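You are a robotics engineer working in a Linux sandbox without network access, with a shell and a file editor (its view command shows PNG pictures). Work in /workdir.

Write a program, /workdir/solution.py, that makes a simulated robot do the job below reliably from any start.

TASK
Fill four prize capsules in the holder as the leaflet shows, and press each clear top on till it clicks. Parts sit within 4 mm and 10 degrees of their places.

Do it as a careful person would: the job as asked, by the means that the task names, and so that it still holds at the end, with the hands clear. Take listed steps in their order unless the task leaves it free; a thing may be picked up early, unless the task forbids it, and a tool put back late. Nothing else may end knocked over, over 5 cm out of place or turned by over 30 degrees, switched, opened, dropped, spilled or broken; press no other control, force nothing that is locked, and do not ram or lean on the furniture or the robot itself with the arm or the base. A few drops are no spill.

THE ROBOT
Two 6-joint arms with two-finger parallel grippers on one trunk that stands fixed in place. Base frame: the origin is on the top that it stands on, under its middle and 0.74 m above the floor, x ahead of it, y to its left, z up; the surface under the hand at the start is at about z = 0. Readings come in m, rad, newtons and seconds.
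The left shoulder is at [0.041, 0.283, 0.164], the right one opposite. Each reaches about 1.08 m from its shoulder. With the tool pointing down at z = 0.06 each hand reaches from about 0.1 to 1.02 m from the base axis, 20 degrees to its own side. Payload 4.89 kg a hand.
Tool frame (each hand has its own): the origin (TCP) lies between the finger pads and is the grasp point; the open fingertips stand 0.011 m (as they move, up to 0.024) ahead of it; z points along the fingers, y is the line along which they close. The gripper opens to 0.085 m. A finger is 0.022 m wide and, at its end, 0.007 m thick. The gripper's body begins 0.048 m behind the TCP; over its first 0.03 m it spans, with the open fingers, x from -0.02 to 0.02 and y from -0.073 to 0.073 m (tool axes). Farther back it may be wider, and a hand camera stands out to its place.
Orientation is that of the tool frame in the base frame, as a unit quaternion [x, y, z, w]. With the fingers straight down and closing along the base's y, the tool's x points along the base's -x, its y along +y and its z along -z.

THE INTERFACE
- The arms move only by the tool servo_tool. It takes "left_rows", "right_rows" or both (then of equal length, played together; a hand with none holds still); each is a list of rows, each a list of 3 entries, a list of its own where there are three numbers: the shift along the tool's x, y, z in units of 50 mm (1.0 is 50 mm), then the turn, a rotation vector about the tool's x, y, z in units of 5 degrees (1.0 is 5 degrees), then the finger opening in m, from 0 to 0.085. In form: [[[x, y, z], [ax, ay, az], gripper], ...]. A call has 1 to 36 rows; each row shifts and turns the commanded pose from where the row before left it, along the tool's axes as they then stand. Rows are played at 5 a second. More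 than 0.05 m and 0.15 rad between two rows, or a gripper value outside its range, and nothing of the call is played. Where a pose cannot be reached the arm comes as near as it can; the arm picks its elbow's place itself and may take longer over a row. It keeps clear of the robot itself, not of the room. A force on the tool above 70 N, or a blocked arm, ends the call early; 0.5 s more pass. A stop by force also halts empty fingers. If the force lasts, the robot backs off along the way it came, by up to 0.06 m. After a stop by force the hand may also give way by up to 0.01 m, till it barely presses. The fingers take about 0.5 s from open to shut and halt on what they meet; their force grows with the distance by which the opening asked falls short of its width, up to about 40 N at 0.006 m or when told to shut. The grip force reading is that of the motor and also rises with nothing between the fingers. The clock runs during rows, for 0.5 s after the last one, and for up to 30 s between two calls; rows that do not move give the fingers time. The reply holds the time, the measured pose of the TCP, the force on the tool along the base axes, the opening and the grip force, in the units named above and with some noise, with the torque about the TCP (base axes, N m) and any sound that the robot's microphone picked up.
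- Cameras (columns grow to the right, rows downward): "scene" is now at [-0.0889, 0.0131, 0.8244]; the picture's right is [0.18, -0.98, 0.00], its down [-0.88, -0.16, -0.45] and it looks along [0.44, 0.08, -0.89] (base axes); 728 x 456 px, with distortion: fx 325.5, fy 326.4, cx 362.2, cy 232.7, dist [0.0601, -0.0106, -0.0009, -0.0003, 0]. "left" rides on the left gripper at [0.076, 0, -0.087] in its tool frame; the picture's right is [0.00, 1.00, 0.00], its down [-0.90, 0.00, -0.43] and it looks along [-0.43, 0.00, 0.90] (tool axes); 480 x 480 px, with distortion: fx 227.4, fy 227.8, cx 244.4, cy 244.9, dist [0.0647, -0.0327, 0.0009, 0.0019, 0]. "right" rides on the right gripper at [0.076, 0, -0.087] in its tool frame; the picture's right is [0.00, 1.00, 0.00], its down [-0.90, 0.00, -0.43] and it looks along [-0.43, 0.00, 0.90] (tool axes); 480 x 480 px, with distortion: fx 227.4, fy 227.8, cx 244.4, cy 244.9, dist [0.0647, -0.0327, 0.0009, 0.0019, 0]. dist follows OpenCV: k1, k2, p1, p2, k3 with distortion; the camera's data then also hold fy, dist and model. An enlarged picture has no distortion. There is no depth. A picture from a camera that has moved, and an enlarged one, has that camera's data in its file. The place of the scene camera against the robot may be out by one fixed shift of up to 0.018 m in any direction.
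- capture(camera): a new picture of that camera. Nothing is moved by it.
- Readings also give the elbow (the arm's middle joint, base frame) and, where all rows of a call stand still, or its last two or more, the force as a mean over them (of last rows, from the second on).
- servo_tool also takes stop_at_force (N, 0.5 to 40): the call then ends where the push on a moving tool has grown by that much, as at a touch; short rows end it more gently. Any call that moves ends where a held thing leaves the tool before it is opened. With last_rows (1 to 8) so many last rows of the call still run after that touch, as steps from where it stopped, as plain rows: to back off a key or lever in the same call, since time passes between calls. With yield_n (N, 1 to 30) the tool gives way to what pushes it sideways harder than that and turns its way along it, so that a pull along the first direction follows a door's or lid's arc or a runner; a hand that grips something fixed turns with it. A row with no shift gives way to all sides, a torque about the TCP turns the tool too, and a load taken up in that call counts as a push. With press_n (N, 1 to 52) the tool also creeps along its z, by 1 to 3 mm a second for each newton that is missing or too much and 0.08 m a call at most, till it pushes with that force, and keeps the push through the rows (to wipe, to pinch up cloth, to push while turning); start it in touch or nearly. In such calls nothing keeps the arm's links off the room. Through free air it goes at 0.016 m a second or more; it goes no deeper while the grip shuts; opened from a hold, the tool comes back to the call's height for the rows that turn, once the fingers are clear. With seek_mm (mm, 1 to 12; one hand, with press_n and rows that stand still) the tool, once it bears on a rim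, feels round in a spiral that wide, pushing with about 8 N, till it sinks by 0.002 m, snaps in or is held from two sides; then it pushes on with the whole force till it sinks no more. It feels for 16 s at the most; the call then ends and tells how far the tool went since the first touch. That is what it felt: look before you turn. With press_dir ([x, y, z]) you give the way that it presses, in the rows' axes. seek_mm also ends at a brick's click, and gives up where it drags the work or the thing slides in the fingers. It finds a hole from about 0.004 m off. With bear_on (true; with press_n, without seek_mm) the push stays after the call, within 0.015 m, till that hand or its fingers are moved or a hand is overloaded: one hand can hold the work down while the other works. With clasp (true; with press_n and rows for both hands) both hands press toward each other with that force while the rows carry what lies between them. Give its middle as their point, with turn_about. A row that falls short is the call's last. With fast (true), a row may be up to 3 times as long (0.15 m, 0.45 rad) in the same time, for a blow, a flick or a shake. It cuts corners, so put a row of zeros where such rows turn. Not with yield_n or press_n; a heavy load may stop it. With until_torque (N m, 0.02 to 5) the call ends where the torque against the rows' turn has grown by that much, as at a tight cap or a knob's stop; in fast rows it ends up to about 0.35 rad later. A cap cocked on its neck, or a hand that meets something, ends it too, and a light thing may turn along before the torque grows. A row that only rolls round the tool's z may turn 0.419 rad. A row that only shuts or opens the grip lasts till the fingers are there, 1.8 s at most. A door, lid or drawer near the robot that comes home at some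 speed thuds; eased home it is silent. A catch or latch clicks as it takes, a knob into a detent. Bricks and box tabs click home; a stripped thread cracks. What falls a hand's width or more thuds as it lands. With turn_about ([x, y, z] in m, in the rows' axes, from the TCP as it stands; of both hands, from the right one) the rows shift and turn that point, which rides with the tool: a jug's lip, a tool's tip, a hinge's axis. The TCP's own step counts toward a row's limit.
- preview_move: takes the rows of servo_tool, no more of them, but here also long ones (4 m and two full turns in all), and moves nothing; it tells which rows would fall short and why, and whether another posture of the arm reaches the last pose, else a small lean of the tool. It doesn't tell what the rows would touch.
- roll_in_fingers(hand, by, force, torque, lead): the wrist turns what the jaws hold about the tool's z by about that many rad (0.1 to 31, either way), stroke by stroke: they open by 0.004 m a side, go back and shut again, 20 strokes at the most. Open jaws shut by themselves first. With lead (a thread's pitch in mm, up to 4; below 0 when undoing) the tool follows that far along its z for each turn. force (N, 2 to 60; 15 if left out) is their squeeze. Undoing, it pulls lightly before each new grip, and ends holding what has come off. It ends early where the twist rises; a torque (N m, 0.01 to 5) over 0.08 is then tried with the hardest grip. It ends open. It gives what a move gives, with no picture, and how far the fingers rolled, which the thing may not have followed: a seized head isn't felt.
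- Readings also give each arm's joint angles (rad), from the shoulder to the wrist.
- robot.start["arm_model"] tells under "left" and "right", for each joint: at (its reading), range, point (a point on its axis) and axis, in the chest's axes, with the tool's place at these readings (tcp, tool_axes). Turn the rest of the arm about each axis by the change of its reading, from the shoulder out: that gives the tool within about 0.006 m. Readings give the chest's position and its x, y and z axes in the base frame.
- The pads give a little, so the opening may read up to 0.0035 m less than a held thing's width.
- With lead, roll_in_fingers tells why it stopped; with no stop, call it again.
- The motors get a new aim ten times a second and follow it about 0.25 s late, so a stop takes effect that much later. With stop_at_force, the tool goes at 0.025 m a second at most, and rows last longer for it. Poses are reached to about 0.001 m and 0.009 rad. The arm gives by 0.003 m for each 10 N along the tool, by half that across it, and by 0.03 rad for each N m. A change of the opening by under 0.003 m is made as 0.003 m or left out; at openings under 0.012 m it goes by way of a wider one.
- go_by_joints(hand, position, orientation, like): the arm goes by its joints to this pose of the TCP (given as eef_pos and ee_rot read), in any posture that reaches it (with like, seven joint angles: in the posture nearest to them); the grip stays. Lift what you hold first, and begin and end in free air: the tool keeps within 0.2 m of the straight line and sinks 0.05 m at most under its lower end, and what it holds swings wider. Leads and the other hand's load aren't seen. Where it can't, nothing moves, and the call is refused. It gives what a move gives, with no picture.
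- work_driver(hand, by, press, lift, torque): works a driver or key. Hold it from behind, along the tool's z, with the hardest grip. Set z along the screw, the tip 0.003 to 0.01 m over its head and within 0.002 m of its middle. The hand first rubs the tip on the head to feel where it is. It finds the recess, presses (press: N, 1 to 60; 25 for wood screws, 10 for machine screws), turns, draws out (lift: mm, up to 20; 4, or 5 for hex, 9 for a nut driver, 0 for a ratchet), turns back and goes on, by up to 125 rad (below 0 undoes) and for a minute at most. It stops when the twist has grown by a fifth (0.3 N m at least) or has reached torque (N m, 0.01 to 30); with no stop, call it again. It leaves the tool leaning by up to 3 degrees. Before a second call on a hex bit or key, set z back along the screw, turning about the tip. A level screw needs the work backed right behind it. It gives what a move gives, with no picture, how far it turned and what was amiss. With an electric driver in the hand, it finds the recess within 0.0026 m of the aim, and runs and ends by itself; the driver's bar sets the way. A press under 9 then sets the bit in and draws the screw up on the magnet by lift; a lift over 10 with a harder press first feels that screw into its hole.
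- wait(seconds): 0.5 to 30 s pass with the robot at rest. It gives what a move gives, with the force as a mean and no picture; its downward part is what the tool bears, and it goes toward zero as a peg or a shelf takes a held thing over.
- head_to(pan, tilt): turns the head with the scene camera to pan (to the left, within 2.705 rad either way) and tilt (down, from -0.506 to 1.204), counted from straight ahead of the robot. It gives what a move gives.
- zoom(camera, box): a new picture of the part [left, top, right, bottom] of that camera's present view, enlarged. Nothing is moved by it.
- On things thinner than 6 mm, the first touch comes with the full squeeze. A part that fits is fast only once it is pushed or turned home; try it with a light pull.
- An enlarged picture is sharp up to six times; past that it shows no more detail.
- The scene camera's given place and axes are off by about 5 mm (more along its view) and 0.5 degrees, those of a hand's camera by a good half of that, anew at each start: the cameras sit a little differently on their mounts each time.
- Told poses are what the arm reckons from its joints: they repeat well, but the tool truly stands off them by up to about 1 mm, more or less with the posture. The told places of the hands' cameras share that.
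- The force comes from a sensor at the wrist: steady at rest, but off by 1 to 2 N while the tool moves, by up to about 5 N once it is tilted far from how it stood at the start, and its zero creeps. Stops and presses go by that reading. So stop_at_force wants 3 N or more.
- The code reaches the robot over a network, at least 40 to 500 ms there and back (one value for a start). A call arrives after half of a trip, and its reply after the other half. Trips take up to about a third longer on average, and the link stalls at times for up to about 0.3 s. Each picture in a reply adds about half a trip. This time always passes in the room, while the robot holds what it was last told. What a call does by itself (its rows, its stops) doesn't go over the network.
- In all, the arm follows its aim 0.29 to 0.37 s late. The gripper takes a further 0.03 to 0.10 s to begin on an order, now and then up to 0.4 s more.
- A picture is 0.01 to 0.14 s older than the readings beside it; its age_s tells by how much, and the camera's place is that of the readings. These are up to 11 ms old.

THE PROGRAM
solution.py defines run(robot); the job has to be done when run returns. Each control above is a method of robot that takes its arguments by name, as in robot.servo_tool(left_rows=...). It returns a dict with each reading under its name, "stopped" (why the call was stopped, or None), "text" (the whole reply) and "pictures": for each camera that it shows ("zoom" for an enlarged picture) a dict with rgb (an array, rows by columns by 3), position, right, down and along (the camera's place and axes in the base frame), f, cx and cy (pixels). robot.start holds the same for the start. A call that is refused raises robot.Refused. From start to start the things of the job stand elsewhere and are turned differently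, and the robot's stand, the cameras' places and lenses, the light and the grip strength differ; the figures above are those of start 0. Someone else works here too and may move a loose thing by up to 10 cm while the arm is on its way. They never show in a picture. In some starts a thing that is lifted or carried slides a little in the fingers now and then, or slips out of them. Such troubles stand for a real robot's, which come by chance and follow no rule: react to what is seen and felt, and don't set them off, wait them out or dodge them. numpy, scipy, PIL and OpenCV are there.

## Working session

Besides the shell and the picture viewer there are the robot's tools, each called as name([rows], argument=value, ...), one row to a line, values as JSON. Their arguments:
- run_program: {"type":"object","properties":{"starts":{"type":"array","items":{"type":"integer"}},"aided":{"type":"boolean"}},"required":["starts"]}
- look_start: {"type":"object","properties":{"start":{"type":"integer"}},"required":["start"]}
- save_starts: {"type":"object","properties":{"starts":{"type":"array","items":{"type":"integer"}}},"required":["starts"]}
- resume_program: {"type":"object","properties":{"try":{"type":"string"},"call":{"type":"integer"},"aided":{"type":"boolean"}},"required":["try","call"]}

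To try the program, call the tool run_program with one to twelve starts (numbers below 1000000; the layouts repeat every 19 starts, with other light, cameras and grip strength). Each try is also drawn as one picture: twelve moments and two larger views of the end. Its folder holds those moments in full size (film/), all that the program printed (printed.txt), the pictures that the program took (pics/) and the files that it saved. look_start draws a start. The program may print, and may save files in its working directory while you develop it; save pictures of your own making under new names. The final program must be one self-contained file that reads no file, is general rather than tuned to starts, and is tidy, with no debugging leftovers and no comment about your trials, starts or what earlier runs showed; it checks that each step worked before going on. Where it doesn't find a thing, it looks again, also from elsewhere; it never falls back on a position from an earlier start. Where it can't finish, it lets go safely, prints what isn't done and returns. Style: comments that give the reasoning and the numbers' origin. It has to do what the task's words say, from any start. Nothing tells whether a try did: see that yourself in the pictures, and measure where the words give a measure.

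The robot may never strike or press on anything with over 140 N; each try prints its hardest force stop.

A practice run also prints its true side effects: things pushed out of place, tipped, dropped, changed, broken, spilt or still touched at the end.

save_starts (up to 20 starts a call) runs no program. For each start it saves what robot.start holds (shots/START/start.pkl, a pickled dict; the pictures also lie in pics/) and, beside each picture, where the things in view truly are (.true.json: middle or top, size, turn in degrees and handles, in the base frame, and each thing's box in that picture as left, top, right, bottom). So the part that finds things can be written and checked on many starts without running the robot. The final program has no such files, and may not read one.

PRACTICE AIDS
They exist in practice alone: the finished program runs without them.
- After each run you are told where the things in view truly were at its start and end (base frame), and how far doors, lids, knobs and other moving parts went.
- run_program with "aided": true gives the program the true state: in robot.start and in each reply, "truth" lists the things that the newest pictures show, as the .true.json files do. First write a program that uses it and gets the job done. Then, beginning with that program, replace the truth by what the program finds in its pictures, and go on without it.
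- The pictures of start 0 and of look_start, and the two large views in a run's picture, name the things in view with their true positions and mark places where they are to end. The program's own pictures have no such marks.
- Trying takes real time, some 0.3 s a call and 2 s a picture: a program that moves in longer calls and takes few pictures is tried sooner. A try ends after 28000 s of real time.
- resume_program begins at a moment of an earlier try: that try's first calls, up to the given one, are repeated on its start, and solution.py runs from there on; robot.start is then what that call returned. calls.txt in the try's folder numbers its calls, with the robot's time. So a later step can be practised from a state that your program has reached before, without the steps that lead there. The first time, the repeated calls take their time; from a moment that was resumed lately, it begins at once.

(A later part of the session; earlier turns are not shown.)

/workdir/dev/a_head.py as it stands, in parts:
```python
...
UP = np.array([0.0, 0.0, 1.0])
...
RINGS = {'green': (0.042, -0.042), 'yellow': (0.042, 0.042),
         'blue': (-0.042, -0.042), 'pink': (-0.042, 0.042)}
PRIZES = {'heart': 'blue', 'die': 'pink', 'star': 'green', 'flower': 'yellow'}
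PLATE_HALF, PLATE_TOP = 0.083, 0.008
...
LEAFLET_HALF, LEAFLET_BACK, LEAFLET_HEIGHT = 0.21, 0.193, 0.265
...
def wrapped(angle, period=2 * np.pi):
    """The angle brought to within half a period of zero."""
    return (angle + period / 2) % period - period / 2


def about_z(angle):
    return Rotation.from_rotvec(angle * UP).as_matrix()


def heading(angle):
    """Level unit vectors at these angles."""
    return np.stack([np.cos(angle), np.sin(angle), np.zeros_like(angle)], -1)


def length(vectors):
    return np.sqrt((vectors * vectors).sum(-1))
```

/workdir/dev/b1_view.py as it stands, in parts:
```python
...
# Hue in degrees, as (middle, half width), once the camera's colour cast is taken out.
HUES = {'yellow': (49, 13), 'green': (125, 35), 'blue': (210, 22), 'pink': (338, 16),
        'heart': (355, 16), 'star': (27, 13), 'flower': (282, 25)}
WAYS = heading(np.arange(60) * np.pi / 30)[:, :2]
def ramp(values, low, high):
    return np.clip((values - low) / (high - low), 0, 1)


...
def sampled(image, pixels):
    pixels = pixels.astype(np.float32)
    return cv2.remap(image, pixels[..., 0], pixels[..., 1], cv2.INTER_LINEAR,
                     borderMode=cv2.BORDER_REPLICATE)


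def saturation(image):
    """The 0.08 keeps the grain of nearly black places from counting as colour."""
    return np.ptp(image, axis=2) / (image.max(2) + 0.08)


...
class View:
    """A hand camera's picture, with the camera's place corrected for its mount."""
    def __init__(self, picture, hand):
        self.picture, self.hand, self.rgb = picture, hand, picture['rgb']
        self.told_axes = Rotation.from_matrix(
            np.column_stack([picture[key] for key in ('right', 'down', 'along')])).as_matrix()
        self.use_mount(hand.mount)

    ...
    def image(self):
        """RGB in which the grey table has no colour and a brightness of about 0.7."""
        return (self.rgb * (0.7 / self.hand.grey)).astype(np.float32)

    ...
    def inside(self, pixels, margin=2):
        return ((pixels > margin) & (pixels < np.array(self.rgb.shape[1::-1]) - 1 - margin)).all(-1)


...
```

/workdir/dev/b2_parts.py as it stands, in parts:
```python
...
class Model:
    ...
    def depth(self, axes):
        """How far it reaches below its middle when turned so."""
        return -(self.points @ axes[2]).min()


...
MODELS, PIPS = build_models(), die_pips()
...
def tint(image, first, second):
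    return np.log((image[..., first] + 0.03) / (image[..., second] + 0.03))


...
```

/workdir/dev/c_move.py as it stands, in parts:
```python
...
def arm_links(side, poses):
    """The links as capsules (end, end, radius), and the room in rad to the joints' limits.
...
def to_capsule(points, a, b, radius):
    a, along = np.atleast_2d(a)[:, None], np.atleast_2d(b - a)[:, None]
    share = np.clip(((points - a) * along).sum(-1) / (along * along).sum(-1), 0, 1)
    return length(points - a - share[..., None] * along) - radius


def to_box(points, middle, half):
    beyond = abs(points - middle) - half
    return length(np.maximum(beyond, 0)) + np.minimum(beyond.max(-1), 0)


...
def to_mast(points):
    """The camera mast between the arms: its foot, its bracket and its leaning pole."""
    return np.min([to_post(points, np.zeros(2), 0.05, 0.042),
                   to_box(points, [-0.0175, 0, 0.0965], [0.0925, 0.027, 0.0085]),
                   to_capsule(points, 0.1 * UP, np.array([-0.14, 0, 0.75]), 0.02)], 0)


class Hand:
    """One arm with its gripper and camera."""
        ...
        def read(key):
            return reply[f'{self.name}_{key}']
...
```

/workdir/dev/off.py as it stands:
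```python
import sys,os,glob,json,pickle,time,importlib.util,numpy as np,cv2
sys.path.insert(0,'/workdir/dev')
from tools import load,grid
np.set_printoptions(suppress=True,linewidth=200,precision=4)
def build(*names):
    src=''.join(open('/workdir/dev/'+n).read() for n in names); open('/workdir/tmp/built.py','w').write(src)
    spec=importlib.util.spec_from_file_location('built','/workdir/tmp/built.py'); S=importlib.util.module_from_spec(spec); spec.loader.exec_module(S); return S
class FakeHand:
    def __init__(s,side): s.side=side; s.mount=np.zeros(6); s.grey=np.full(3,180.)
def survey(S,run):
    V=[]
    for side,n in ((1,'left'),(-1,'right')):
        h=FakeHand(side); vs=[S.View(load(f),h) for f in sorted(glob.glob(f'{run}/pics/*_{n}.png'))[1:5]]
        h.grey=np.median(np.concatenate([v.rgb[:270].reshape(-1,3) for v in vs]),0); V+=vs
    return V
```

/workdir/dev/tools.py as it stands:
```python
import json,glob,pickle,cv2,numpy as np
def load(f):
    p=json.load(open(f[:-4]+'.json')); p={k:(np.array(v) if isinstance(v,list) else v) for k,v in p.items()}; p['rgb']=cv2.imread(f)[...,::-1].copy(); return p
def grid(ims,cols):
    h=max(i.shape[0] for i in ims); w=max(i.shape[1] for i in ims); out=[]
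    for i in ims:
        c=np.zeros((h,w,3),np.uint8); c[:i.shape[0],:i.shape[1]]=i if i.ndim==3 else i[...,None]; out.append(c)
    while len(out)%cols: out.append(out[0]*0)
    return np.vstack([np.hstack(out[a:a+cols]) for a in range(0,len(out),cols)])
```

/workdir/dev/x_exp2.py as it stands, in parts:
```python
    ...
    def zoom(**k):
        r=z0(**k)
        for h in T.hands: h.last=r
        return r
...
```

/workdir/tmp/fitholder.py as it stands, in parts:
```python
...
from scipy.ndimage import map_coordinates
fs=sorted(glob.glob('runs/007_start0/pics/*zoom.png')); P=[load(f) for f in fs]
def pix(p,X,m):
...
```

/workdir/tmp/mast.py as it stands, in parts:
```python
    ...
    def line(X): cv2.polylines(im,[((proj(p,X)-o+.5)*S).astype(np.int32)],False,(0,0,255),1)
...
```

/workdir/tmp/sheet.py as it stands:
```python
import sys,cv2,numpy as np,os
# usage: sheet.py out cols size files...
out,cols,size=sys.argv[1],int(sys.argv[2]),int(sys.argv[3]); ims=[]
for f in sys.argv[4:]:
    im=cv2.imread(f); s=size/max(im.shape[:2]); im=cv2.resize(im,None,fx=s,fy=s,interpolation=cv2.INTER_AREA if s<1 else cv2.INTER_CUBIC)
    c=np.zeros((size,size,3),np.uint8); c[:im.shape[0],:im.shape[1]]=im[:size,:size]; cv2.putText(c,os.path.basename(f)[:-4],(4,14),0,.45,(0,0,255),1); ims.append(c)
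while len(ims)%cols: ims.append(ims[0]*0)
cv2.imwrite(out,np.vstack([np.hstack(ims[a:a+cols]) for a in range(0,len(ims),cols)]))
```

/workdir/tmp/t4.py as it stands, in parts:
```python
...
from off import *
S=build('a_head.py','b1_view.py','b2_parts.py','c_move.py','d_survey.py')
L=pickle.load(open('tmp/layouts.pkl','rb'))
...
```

View /workdir/tmp/a.png

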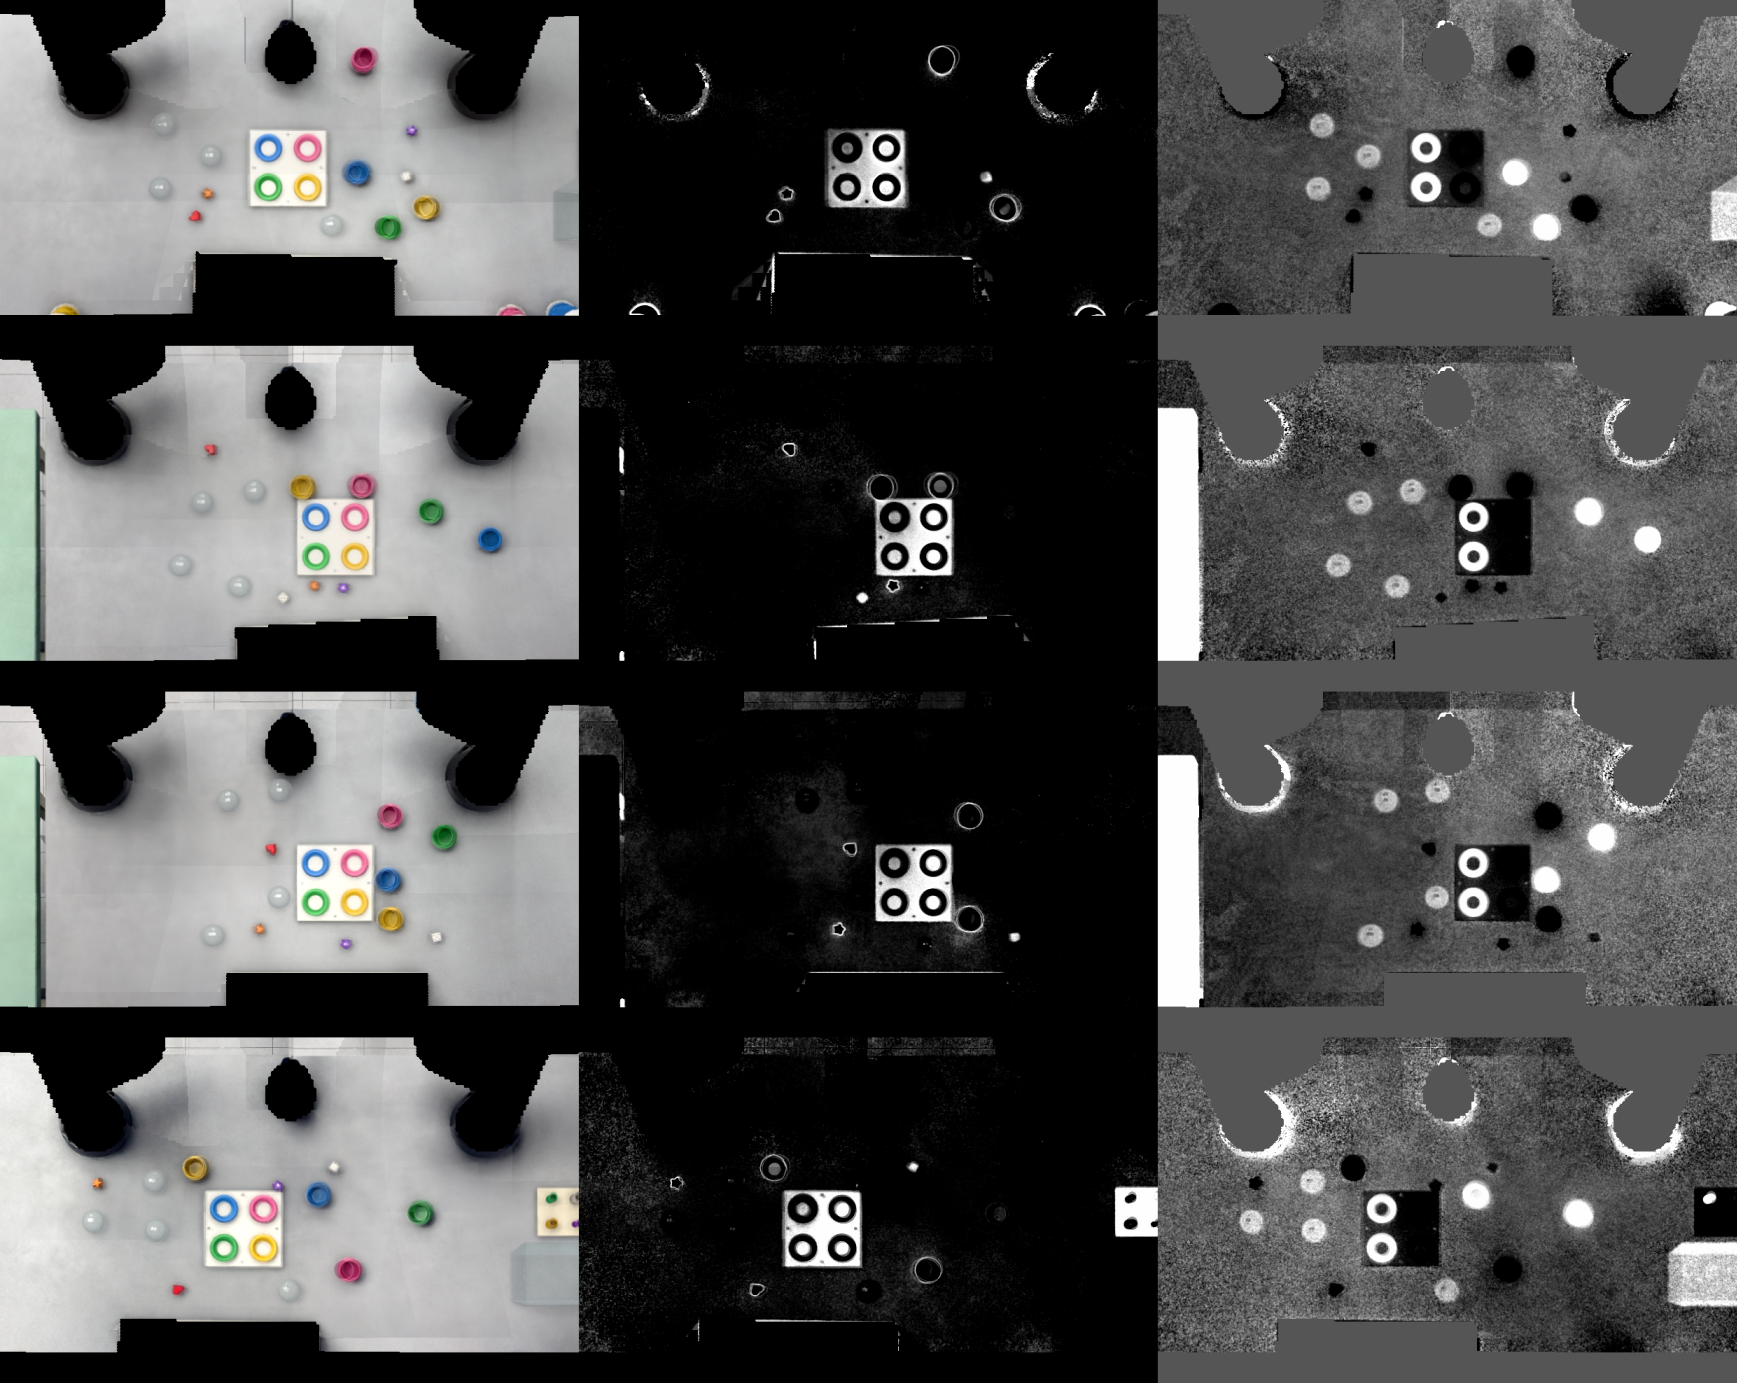

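```bash
cd /workdir; cat > tmp/t5.py <<'E'
import sys; sys.path.insert(0,'dev')
from off import *
S=build('a_head.py','b1_view.py','b2_parts.py')
ims=[]
for run in sorted(glob.glob('runs/015_start*')):
    V=survey(S,run); P=np.full((300,700,3),255,np.uint8)
    for h in range(-100,71,10): cv2.line(P,((h+100)*4,0),((h+100)*4,300),(220,220,220)); cv2.putText(P,str(h),((h+100)*4-8,295),0,.3,(0,0,0))
    for f in sorted(glob.glob(run+'/pics/*zoom.png'))[4:]:
        pic=load(f); im=min((cv2.resize(S.View(pic,h).image(),(60,60),interpolation=cv2.INTER_AREA) for h in (V[0].hand,V[-1].hand)),key=lambda i:np.percentile(S.saturation(i),10))
        hsv=cv2.cvtColor(im,cv2.COLOR_RGB2HSV).reshape(-1,3); s=S.saturation(im).ravel(); x=((S.wrapped(hsv[:,0],360)+100)*4).astype(int); k=(s>.2)&(x>=0)&(x<700)
        P[(300-s[k]*300).astype(int),x[k]]=(im.reshape(-1,3)[k,::-1].clip(0,1)*255)
    ims.append(P)
cv2.imwrite('tmp/a.png',grid(ims,2))
E
python3 tmp/t5.py
```

```text
(no output)
```

View /workdir/tmp/a.png

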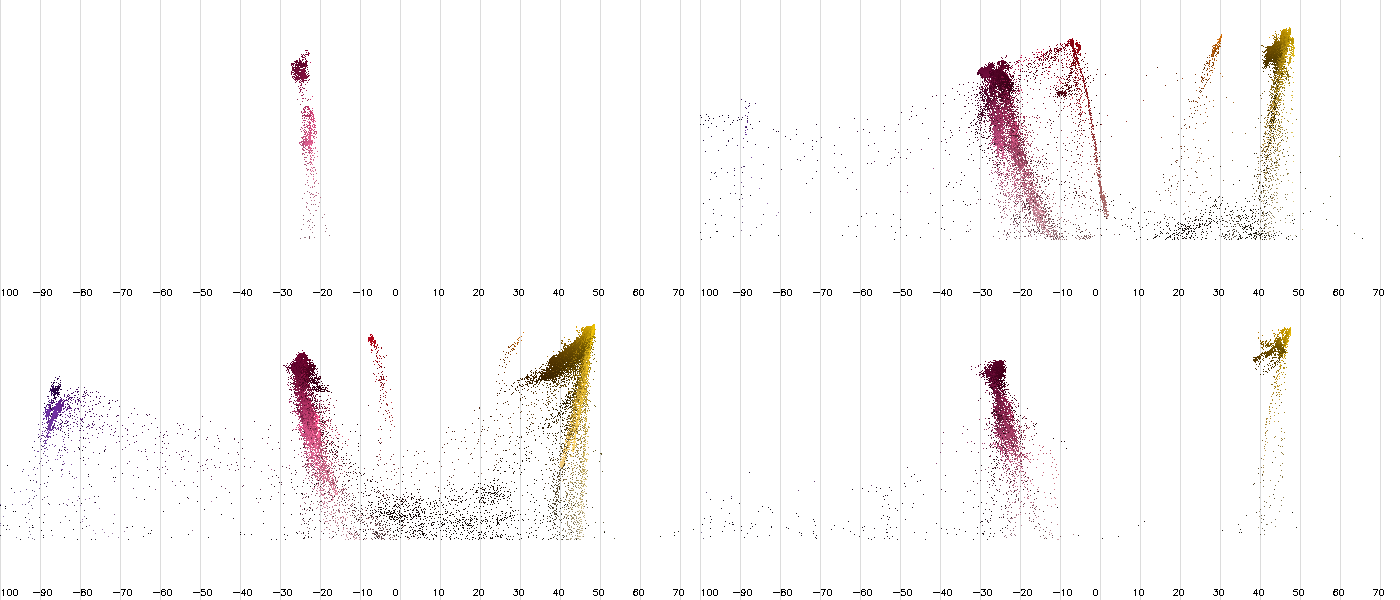

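```bash
cd /workdir; python3 - <<'E'
s=open('dev/b1_view.py').read()
s=s.replace("""HUES = {'yellow': (49, 13), 'green': (125, 35), 'blue': (210, 22), 'pink': (338, 16),
        'heart': (355, 16), 'star': (27, 13), 'flower': (282, 25)}""","""HUES = {'yellow': (48, 14), 'green': (125, 35), 'blue': (210, 22), 'pink': (333, 13),
        'heart': (357, 13), 'star': (25, 13), 'flower': (277, 25)}""")
s=s.replace("""        self.picture, self.hand, self.rgb = picture, hand, picture['rgb']
""","""        self.picture, self.rgb = picture, picture['rgb']
        self.hand, self.pose = hand, hand.pose
""")
open('dev/b1_view.py','w').write(s)
s=open('dev/off.py').read()
s=s.replace("s.side=side;","s.side=side; s.pose=None;")
open('dev/off.py','w').write(s)
E
cat > dev/d_survey.py <<'E'


# ------------------------------------------------------------------ the survey

CELL = 0.0015
GRID = np.stack(np.meshgrid(np.arange(-0.12, 0.62, CELL), np.arange(-0.62, 0.62, CELL), 0.0,
                            indexing='ij'), -1)[:, :, 0]
FINGER_ROW = 275        # the open fingers fill a hand camera's picture below this row


def whiteness(image):
    """Paper, plate and die are warmer in colour than the grey table, though not always brighter."""
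    return (ramp(tint(image, 0, 2), 0.01, 0.06) * ramp(saturation(image), 0.3, 0.2)
            * ramp(image.mean(2), 0.2, 0.35))


def glassiness(image):
    """About 1 higher on a clear top than on the table round it."""
    return (tint(image, 1, 0).clip(-0.02, 0.04) / 0.022 * ramp(saturation(image), 0.16, 0.1)
            * ramp(image.mean(2), 0.15, 0.3))


def ring_mean(values, inner, outer):
    reach = int(outer / CELL) + 1
    radius = CELL * np.hypot(*np.mgrid[-reach:reach + 1, -reach:reach + 1])
    ring = ((radius >= inner) & (radius < outer)).astype(np.float32)
    return cv2.filter2D(values.astype(np.float32), -1, ring / ring.sum())


def peaks(score, least):
    """The best places of a map, as (score, point)."""
    cells = np.argwhere((score > least) & (score == cv2.dilate(score, np.ones((25, 25)))))
    return sorted(((score[i, j], GRID[i, j]) for i, j in cells), key=lambda peak: -peak[0])[:8]


class Chart:
    """Whole pictures laid flat at half the height of the parts, and merged."""

    LEVEL = GRID + 0.011 * UP

    def __init__(self, views, table):
        self.images, self.weights = [], []
        for view in views:
            pixels = view.pixels(self.LEVEL)
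            rays = np.linspace(self.LEVEL[::4, ::4], view.place, 24)[:-3]
            hidden = table.to_screens(rays.reshape(1, -1, 3), view).reshape(rays.shape[:-1]).min(0) < 0.005
            seen = (view.inside(pixels) & (pixels[..., 1] < FINGER_ROW)
                    & (cv2.resize(hidden.astype(np.uint8), GRID.shape[1::-1]) == 0))
            self.images.append(sampled(view.image(), pixels))
            # Steep views count most, since they smear a part's height least over the table.
            self.weights.append(seen * (view.place[2] / length(GRID - view.place)) ** 4)
        self.known = ramp(sum(self.weights), 0.03, 0.1)

    def merged(self, feature, *arguments):
        total = sum(feature(image, *arguments) * weight for image, weight in zip(self.images, self.weights))
        return self.known * total / (sum(self.weights) + 1e-6)

    def spots(self, kind):
        """How much each cell looks like the middle of such a part: a full disc with nothing round it."""
        values = (self.merged(glassiness) if kind == 'top' else
                  self.merged(whiteness) if kind == 'die' else self.merged(likeness, kind))
        if kind in PRIZES:
            return ring_mean(values, 0, 0.009) - ring_mean(values, 0.016, 0.022)
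        core, band = ring_mean(values, 0, 0.013), ring_mean(values, 0.013, 0.024)
        return band + np.minimum(core - band, 0.05) - ring_mean(values, 0.031, 0.038)

    def holder(self):
        """The four rings that best keep the holder's pattern, as [x, y, yaw], or None."""
        found = []
        for colour in RINGS:
            values = self.merged(likeness, colour)
            score = ring_mean(values, 0.018, 0.027) - 0.6 * (ring_mean(values, 0, 0.012)
                                                             + ring_mean(values, 0.033, 0.037))
            found.append([complex(*point[:2]) for _, point in peaks(score, 0.3)])
        pattern = np.array([complex(*place) for place in RINGS.values()])
        best, least = None, 0.008
        for rings in map(np.array, itertools.product(*found)):
            middle = rings.mean()
            yaw = np.angle(((rings - middle) * pattern.conj()).sum())
            miss = abs(rings - middle - pattern * np.exp(1j * yaw)).max()
            if miss < least:
                best, least = np.array([middle.real, middle.imag, yaw]), miss
        return best

    def leaflet(self, holder):
        """The middle of the leaflet's foot, as [x, y, yaw], or None: paper beyond it, table before."""
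        paper = (2 * self.merged(whiteness) - self.known) * (off_plate(holder, GRID) > 0.008)
        steps = CELL * np.stack(np.mgrid[-45:46, -165:166, 0:1], -1)[:, :, 0]
        found = []
        for yaw in np.arange(-0.25, 0.25, 0.01):
            beyond, aside, _ = np.moveaxis(steps @ about_z(yaw), -1, 0)
            sheet = (beyond > 0) & (beyond < 0.015) & (abs(aside) < LEAFLET_HALF)
            pattern = 2.0 * sheet - ((abs(beyond) < 0.015) & (abs(aside) < LEAFLET_HALF + 0.025))
            score = cv2.filter2D(paper, -1, pattern / abs(pattern).sum()) * (GRID[..., 0] > holder[0])
            found.append((score.max(), *GRID[np.unravel_index(score.argmax(), score.shape)][:2], yaw))
        score, x, y, yaw = max(found)
        # The chart lies 11 mm above the foot, which draws it some 5 mm toward the cameras.
        return np.array([x + 0.005, y, yaw]) if score > 0.35 else None


def off_plate(holder, points):
    """The level distance from the holder's plate; below 0 over it."""
    return to_box((points[..., :2] - holder[:2]) @ about_z(holder[2])[:2, :2], 0.0, PLATE_HALF)


class Thing:
    """A loose part as last seen.  Its axes are known once it has been measured from close by."""

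    def __init__(self, kind, place, score):
        self.kind, self.place, self.score = kind, place, score
        self.axes = None

    def post(self):
        """The upright cylinder that it takes up, as (place, radius, top)."""
        model = MODELS[self.kind]
        return self.place, model.radius + 0.001, self.place[2] + model.depth(np.eye(3))


class Table:
    """What is known of the table and of what stands on it."""

    def __init__(self, robot):
        self.holder = self.leaflet = None
        self.loose = []
        self.built = {}     # for each ring with a cup, the height of what stands on it
        self.hands = [Hand(robot, name, self) for name in ('left', 'right')]

    def to_leaflet(self, points):
        """The leaflet leans back from its foot, and its prop fills the room behind it."""
        if self.leaflet is None:
            return np.ones(points.shape[:-1])
        local = (points - [*self.leaflet[:2], 0.0]) @ about_z(self.leaflet[2])
        face = np.array([-LEAFLET_HEIGHT, 0.0, LEAFLET_BACK]) / np.hypot(LEAFLET_HEIGHT, LEAFLET_BACK)
        return np.max([local @ face, abs(local[..., 1]) - LEAFLET_HALF, local[..., 2] - LEAFLET_HEIGHT], 0)

    def to_screens(self, points, view):
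        """The distance to what can hide the table in that view: mast, leaflet and the arms."""
        spans = [to_mast(points), self.to_leaflet(points)]
        for hand in self.hands:
            links, _ = arm_links(hand.side, (view.pose if hand is view.hand else hand.parking)[None])
            spans += [to_capsule(points, *links[name]) - 0.005 for name in ('base', 'shoulder', 'upper arm')]
        return np.min(spans, 0)

    def note(self, views):
        """Replaces the loose things in the area that these pictures show by those seen now."""
        chart = Chart(views, self)
        shown = ring_mean(chart.known, 0, 0.02)
        self.loose = [thing for thing in self.loose
                      if shown.flat[length(GRID[..., :2] - thing.place[:2]).argmin()] < 0.9]
        found = []
        for kind, model in MODELS.items():
            for score, point in peaks(chart.spots(kind), 0.4):
                # The holder's own colours look somewhat like parts, and so do things far from it.
                if off_plate(self.holder, point) < 0:
                    score *= score - 0.15 if kind not in ('die', 'top') else 0.0
                score *= 0.5 + 0.5 * ramp(length(point[:2] - self.holder[:2]), 0.55, 0.42)
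                found.append(Thing(kind, point + model.depth(np.eye(3)) * UP, score))
        for thing in sorted(found, key=lambda thing: -thing.score):
            if thing.score > 0.3 and all(length(thing.place[:2] - other.place[:2]) > other.post()[1]
                                         for other in self.loose):
                self.loose.append(thing)
E
cat > tmp/t4.py <<'E'
import sys; sys.path.insert(0,'dev')
from off import *
S=build('a_head.py','b1_view.py','b2_parts.py','c_move.py','d_survey.py')
L=pickle.load(open('tmp/layouts.pkl','rb'))
class R: start=pickle.load(open('shots/0/start.pkl','rb'))
POSES=([.3,.4,.24,0,.45],[.47,.38,.27,0,.2],[.44,.1,.27,0,.2],[.24,.14,.24,0,.45])
for run in sys.argv[1:]:
    st=int(run.split('start')[1]); T=S.Table(R); O=[]; t0=time.time()
    for h in T.hands:
        ps=[load(f) for f in sorted(glob.glob(f'{run}/pics/*_{h.name}.png'))[1:5]]
        h.grey=np.median(np.concatenate([p['rgb'][:270].reshape(-1,3) for p in ps]),0)
        for p,q in zip(ps,POSES): h.pose=np.array(q)*[1,h.side,1,1,1]; O.append(S.View(p,h))
    C=S.Chart(O,T); t1=time.time(); T.holder=C.holder(); t2=time.time(); T.leaflet=C.leaflet(T.holder); t3=time.time(); T.note(O)
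    a=[a for a in L[st%19] if a['name']=='leaflet'][0]; y=np.radians(a['yaw']+90)
    print(run,T.holder,'leaf',T.leaflet-np.r_[np.array(a['centre'][:2])-.0965*S.heading(y)[:2],y],np.diff([t0,t1,t2,t3,time.time()]).round(1))
    line=''
    for k in S.MODELS:
        out=[]
        for t in T.loose:
            if t.kind!=k: continue
            nm='cup' if k in S.RINGS else k[:3] if k!='die' else 'dice'
            d=min([np.hypot(*(t.place[:2]-a['centre'][:2])) for a in L[st%19] if nm in a['name']]+[1])
            out.append(f'{t.score:.2f}:{d*1e3:.0f}' if d<.015 else f'{t.score:.2f}@({t.place[0]:.2f},{t.place[1]:.2f})')
        line+=f' {k} '+' '.join(out)+' |'
    print('   ',line)
E
python3 tmp/t4.py runs/015_start{19,23,30,36} runs/016_start{24,26}
```

```text
runs/015_start19 [ 0.2389 -0.0035  0.0044] leaf [ 0.001  -0.0017 -0.0125] [2.9 1.7 1.2 6.7]
     green 0.79:8 | yellow 0.84:5 | blue 0.95:6 | pink 0.98:7 | top 1.17:2 1.08:3 1.01:7 0.99:3 0.40@(0.37,0.59) 0.32@(0.31,0.59) | die 0.75:2 | heart 0.98:4 | star 0.96:2 | flower 0.79:3 |
runs/015_start23 [0.2895 0.0985 0.    ] leaf [ 0.0008 -0.0013 -0.0098] [2.7 1.7 1.2 6.6]
     green 0.76:9 | yellow 0.98:5 | blue 1.00:7 | pink 0.71:8 | top 1.06:3 1.05:3 1.04:1 1.02:1 0.32@(0.03,-0.56) | die 0.95:1 | heart 0.99:1 | star 0.97:3 | flower 0.82:3 |
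runs/015_start30 [0.288  0.0992 0.    ] leaf [-0.0031  0.0021  0.0049] [2.5 1.7 1.1 6.6]
     green 0.94:4 | yellow 0.99:6 | blue 0.96@(0.21,0.38) | pink 0.75:10 | top 1.03:5 1.03:3 1.01:4 0.89:6 | die 0.89@(0.54,-0.03) 0.71:3 0.37@(0.11,-0.53) 0.34@(0.55,-0.53) | heart 0.90:1 | star 0.95:3 | flower 0.68:4 |
runs/015_start36 [ 0.2895  0.0974 -0.0045] leaf [-0.0005 -0.0035  0.    ] [2.7 1.7 1.2 6.7]
     green 0.93@(0.19,0.33) | yellow 0.95:6 | blue 0.96:7 | pink 0.95:7 | top 1.14:1 1.11:4 1.08:2 0.95:1 0.35@(0.03,-0.56) | die 0.85:7 0.34@(0.11,-0.53) 0.33@(0.55,-0.53) | heart 0.98:2 | star 0.96:1 | flower 0.84:6 |
runs/016_start24 [ 0.2895  0.0501 -0.0044] leaf [-0.001 -0.001  0.   ] [2.6 1.8 1.2 6.9]
     green 1.00:6 | yellow 0.99:3 | blue 0.77:9 | pink 0.71:8 | top 1.06:1 1.04:3 1.03:2 1.00:1 0.36@(0.03,-0.62) 0.32@(0.21,-0.62) 0.31@(0.16,-0.62) | die 0.81:3 | heart 0.98:3 | star 0.90:2 | flower 0.58:6 |
runs/016_start26 [ 0.2895 -0.098   0.    ] leaf [ 0.0015  0.0023 -0.0025] [2.8 1.8 1.2 6.8]
     green 0.68:6 | yellow 0.71:8 | blue 0.71:5 | pink 0.96:3 | top 1.14:5 1.13:6 1.10:4 1.09:4 0.43@(0.34,0.52) 0.39@(0.43,0.50) 0.31@(0.34,0.62) | die 0.80:2 | heart 0.97:2 | star 0.97@(0.19,-0.41) | flower 0.71:1 0.37@(0.28,0.62) |
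```

```bash
cd /workdir; cat runs/015_start23/printed.txt | head -70 | cut -c1-150; python3 tmp/sheet.py tmp/a.png 8 230 $(ls runs/015_start23/pics/*zoom.png | sed -n 5,44p)
```

```text
holder (np.float64(1.5209004437195386e-15), array([0.29 , 0.097, 0.   ]))
left cal 4 [ 0.2891  0.1    -0.0007] [ 1.5 -0.3 -1.4 -3.3  1.   2.1] 0.9
pink [0.183 0.156 0.029 0.175 0.   ] True
gap 0.049 17.4
 land True [ 0.1 -0.8  0.6]
 cup [ 0.9 -0.1 14. ] 0
blue [0.351 0.398 0.029 0.175 0.   ] True
gap 0.0496 16.9
 land True [0.3 0.  0.5]
 cup [ 1.  -0.1 14. ] 0
yellow [0.186 0.029 0.029 0.524 0.   ] True
gap 0.0496 17.1
 land True [ 0.  -0.9  0.5]
 cup [-0.1 -0.  14. ] 0
green [ 0.239  0.303  0.029 -0.349  0.25 ] True
gap 0.0496 17.4
 land True [1.5 0.4 1.8]
 cup [ 1. -0. 14.] 0
right cal 4 [ 0.2889  0.0992 -0.0014] [-1.2  7.8  3.4 47.9  2.1  1.5] 0.41
heart gap 0.0211 17.5
  land True [-0.1  0.1  0.8] 0.0211
    heart off [ 3.2 -0.2] yaw 20.1 tilt 0 [0.012, 0.027]
    touch True 0.0256 [-0.1  0.1  0.9] 0.9
    drag [-3.2  0.2] -20 went [-3.4 -0.3  0.1] [0.  0.3 0.5]
    heart off [ 2.2 -0.2] yaw 15.1 tilt 0 [0.012, 0.027]
    touch True 0.0257 [-0.5  0.4  1. ] 0.3
    drag [-0.5  2.7] 2 went [-0.1  3.5 -0.2] [-0.1 -0.3  0.2]
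    heart off [ 2.2 -0.2] yaw 15.1 tilt 0 [0.012, 0.027]
    touch True 0.0254 [-0.1  0.3  0.9] 0.7
    drag [-2.2  0.2] -15 went [-2.5  0.   0.2] [0.1 0.4 0.5]
    heart off [ 0.2 -0.2] yaw 10.1 tilt 0 [0.012, 0.027]
dice gap 0.018 18.3
  land True [0.1 0.3 0.4] 0.018
    dice off [1.  3.8] yaw -2.9 tilt 0 [0.012, 0.03]
star gap 0.0221 18.3
Traceback (most recent call last):
  File "solution.py", line 603, in run
    p=pose_with(local,np.r_[ring[:2],.0375-(H-.006)],g[3]+tt); h.travel(raised(p,.018)); h.look(np.r_[ring[:2],.052],.025); h.load=None
                                                               ~~~~~~~~^^^^^^^^^^^^^^^^
  File "solution.py", line 442, in travel
    raise Trouble(f'the {self.name} hand did not arrive ({stopped or "out of reach"})')
<run_path>.Trouble: the left hand did not arrive (stopped in row 4 (left hand): the held thing left the tool; the commanded pose is now the measured o
```

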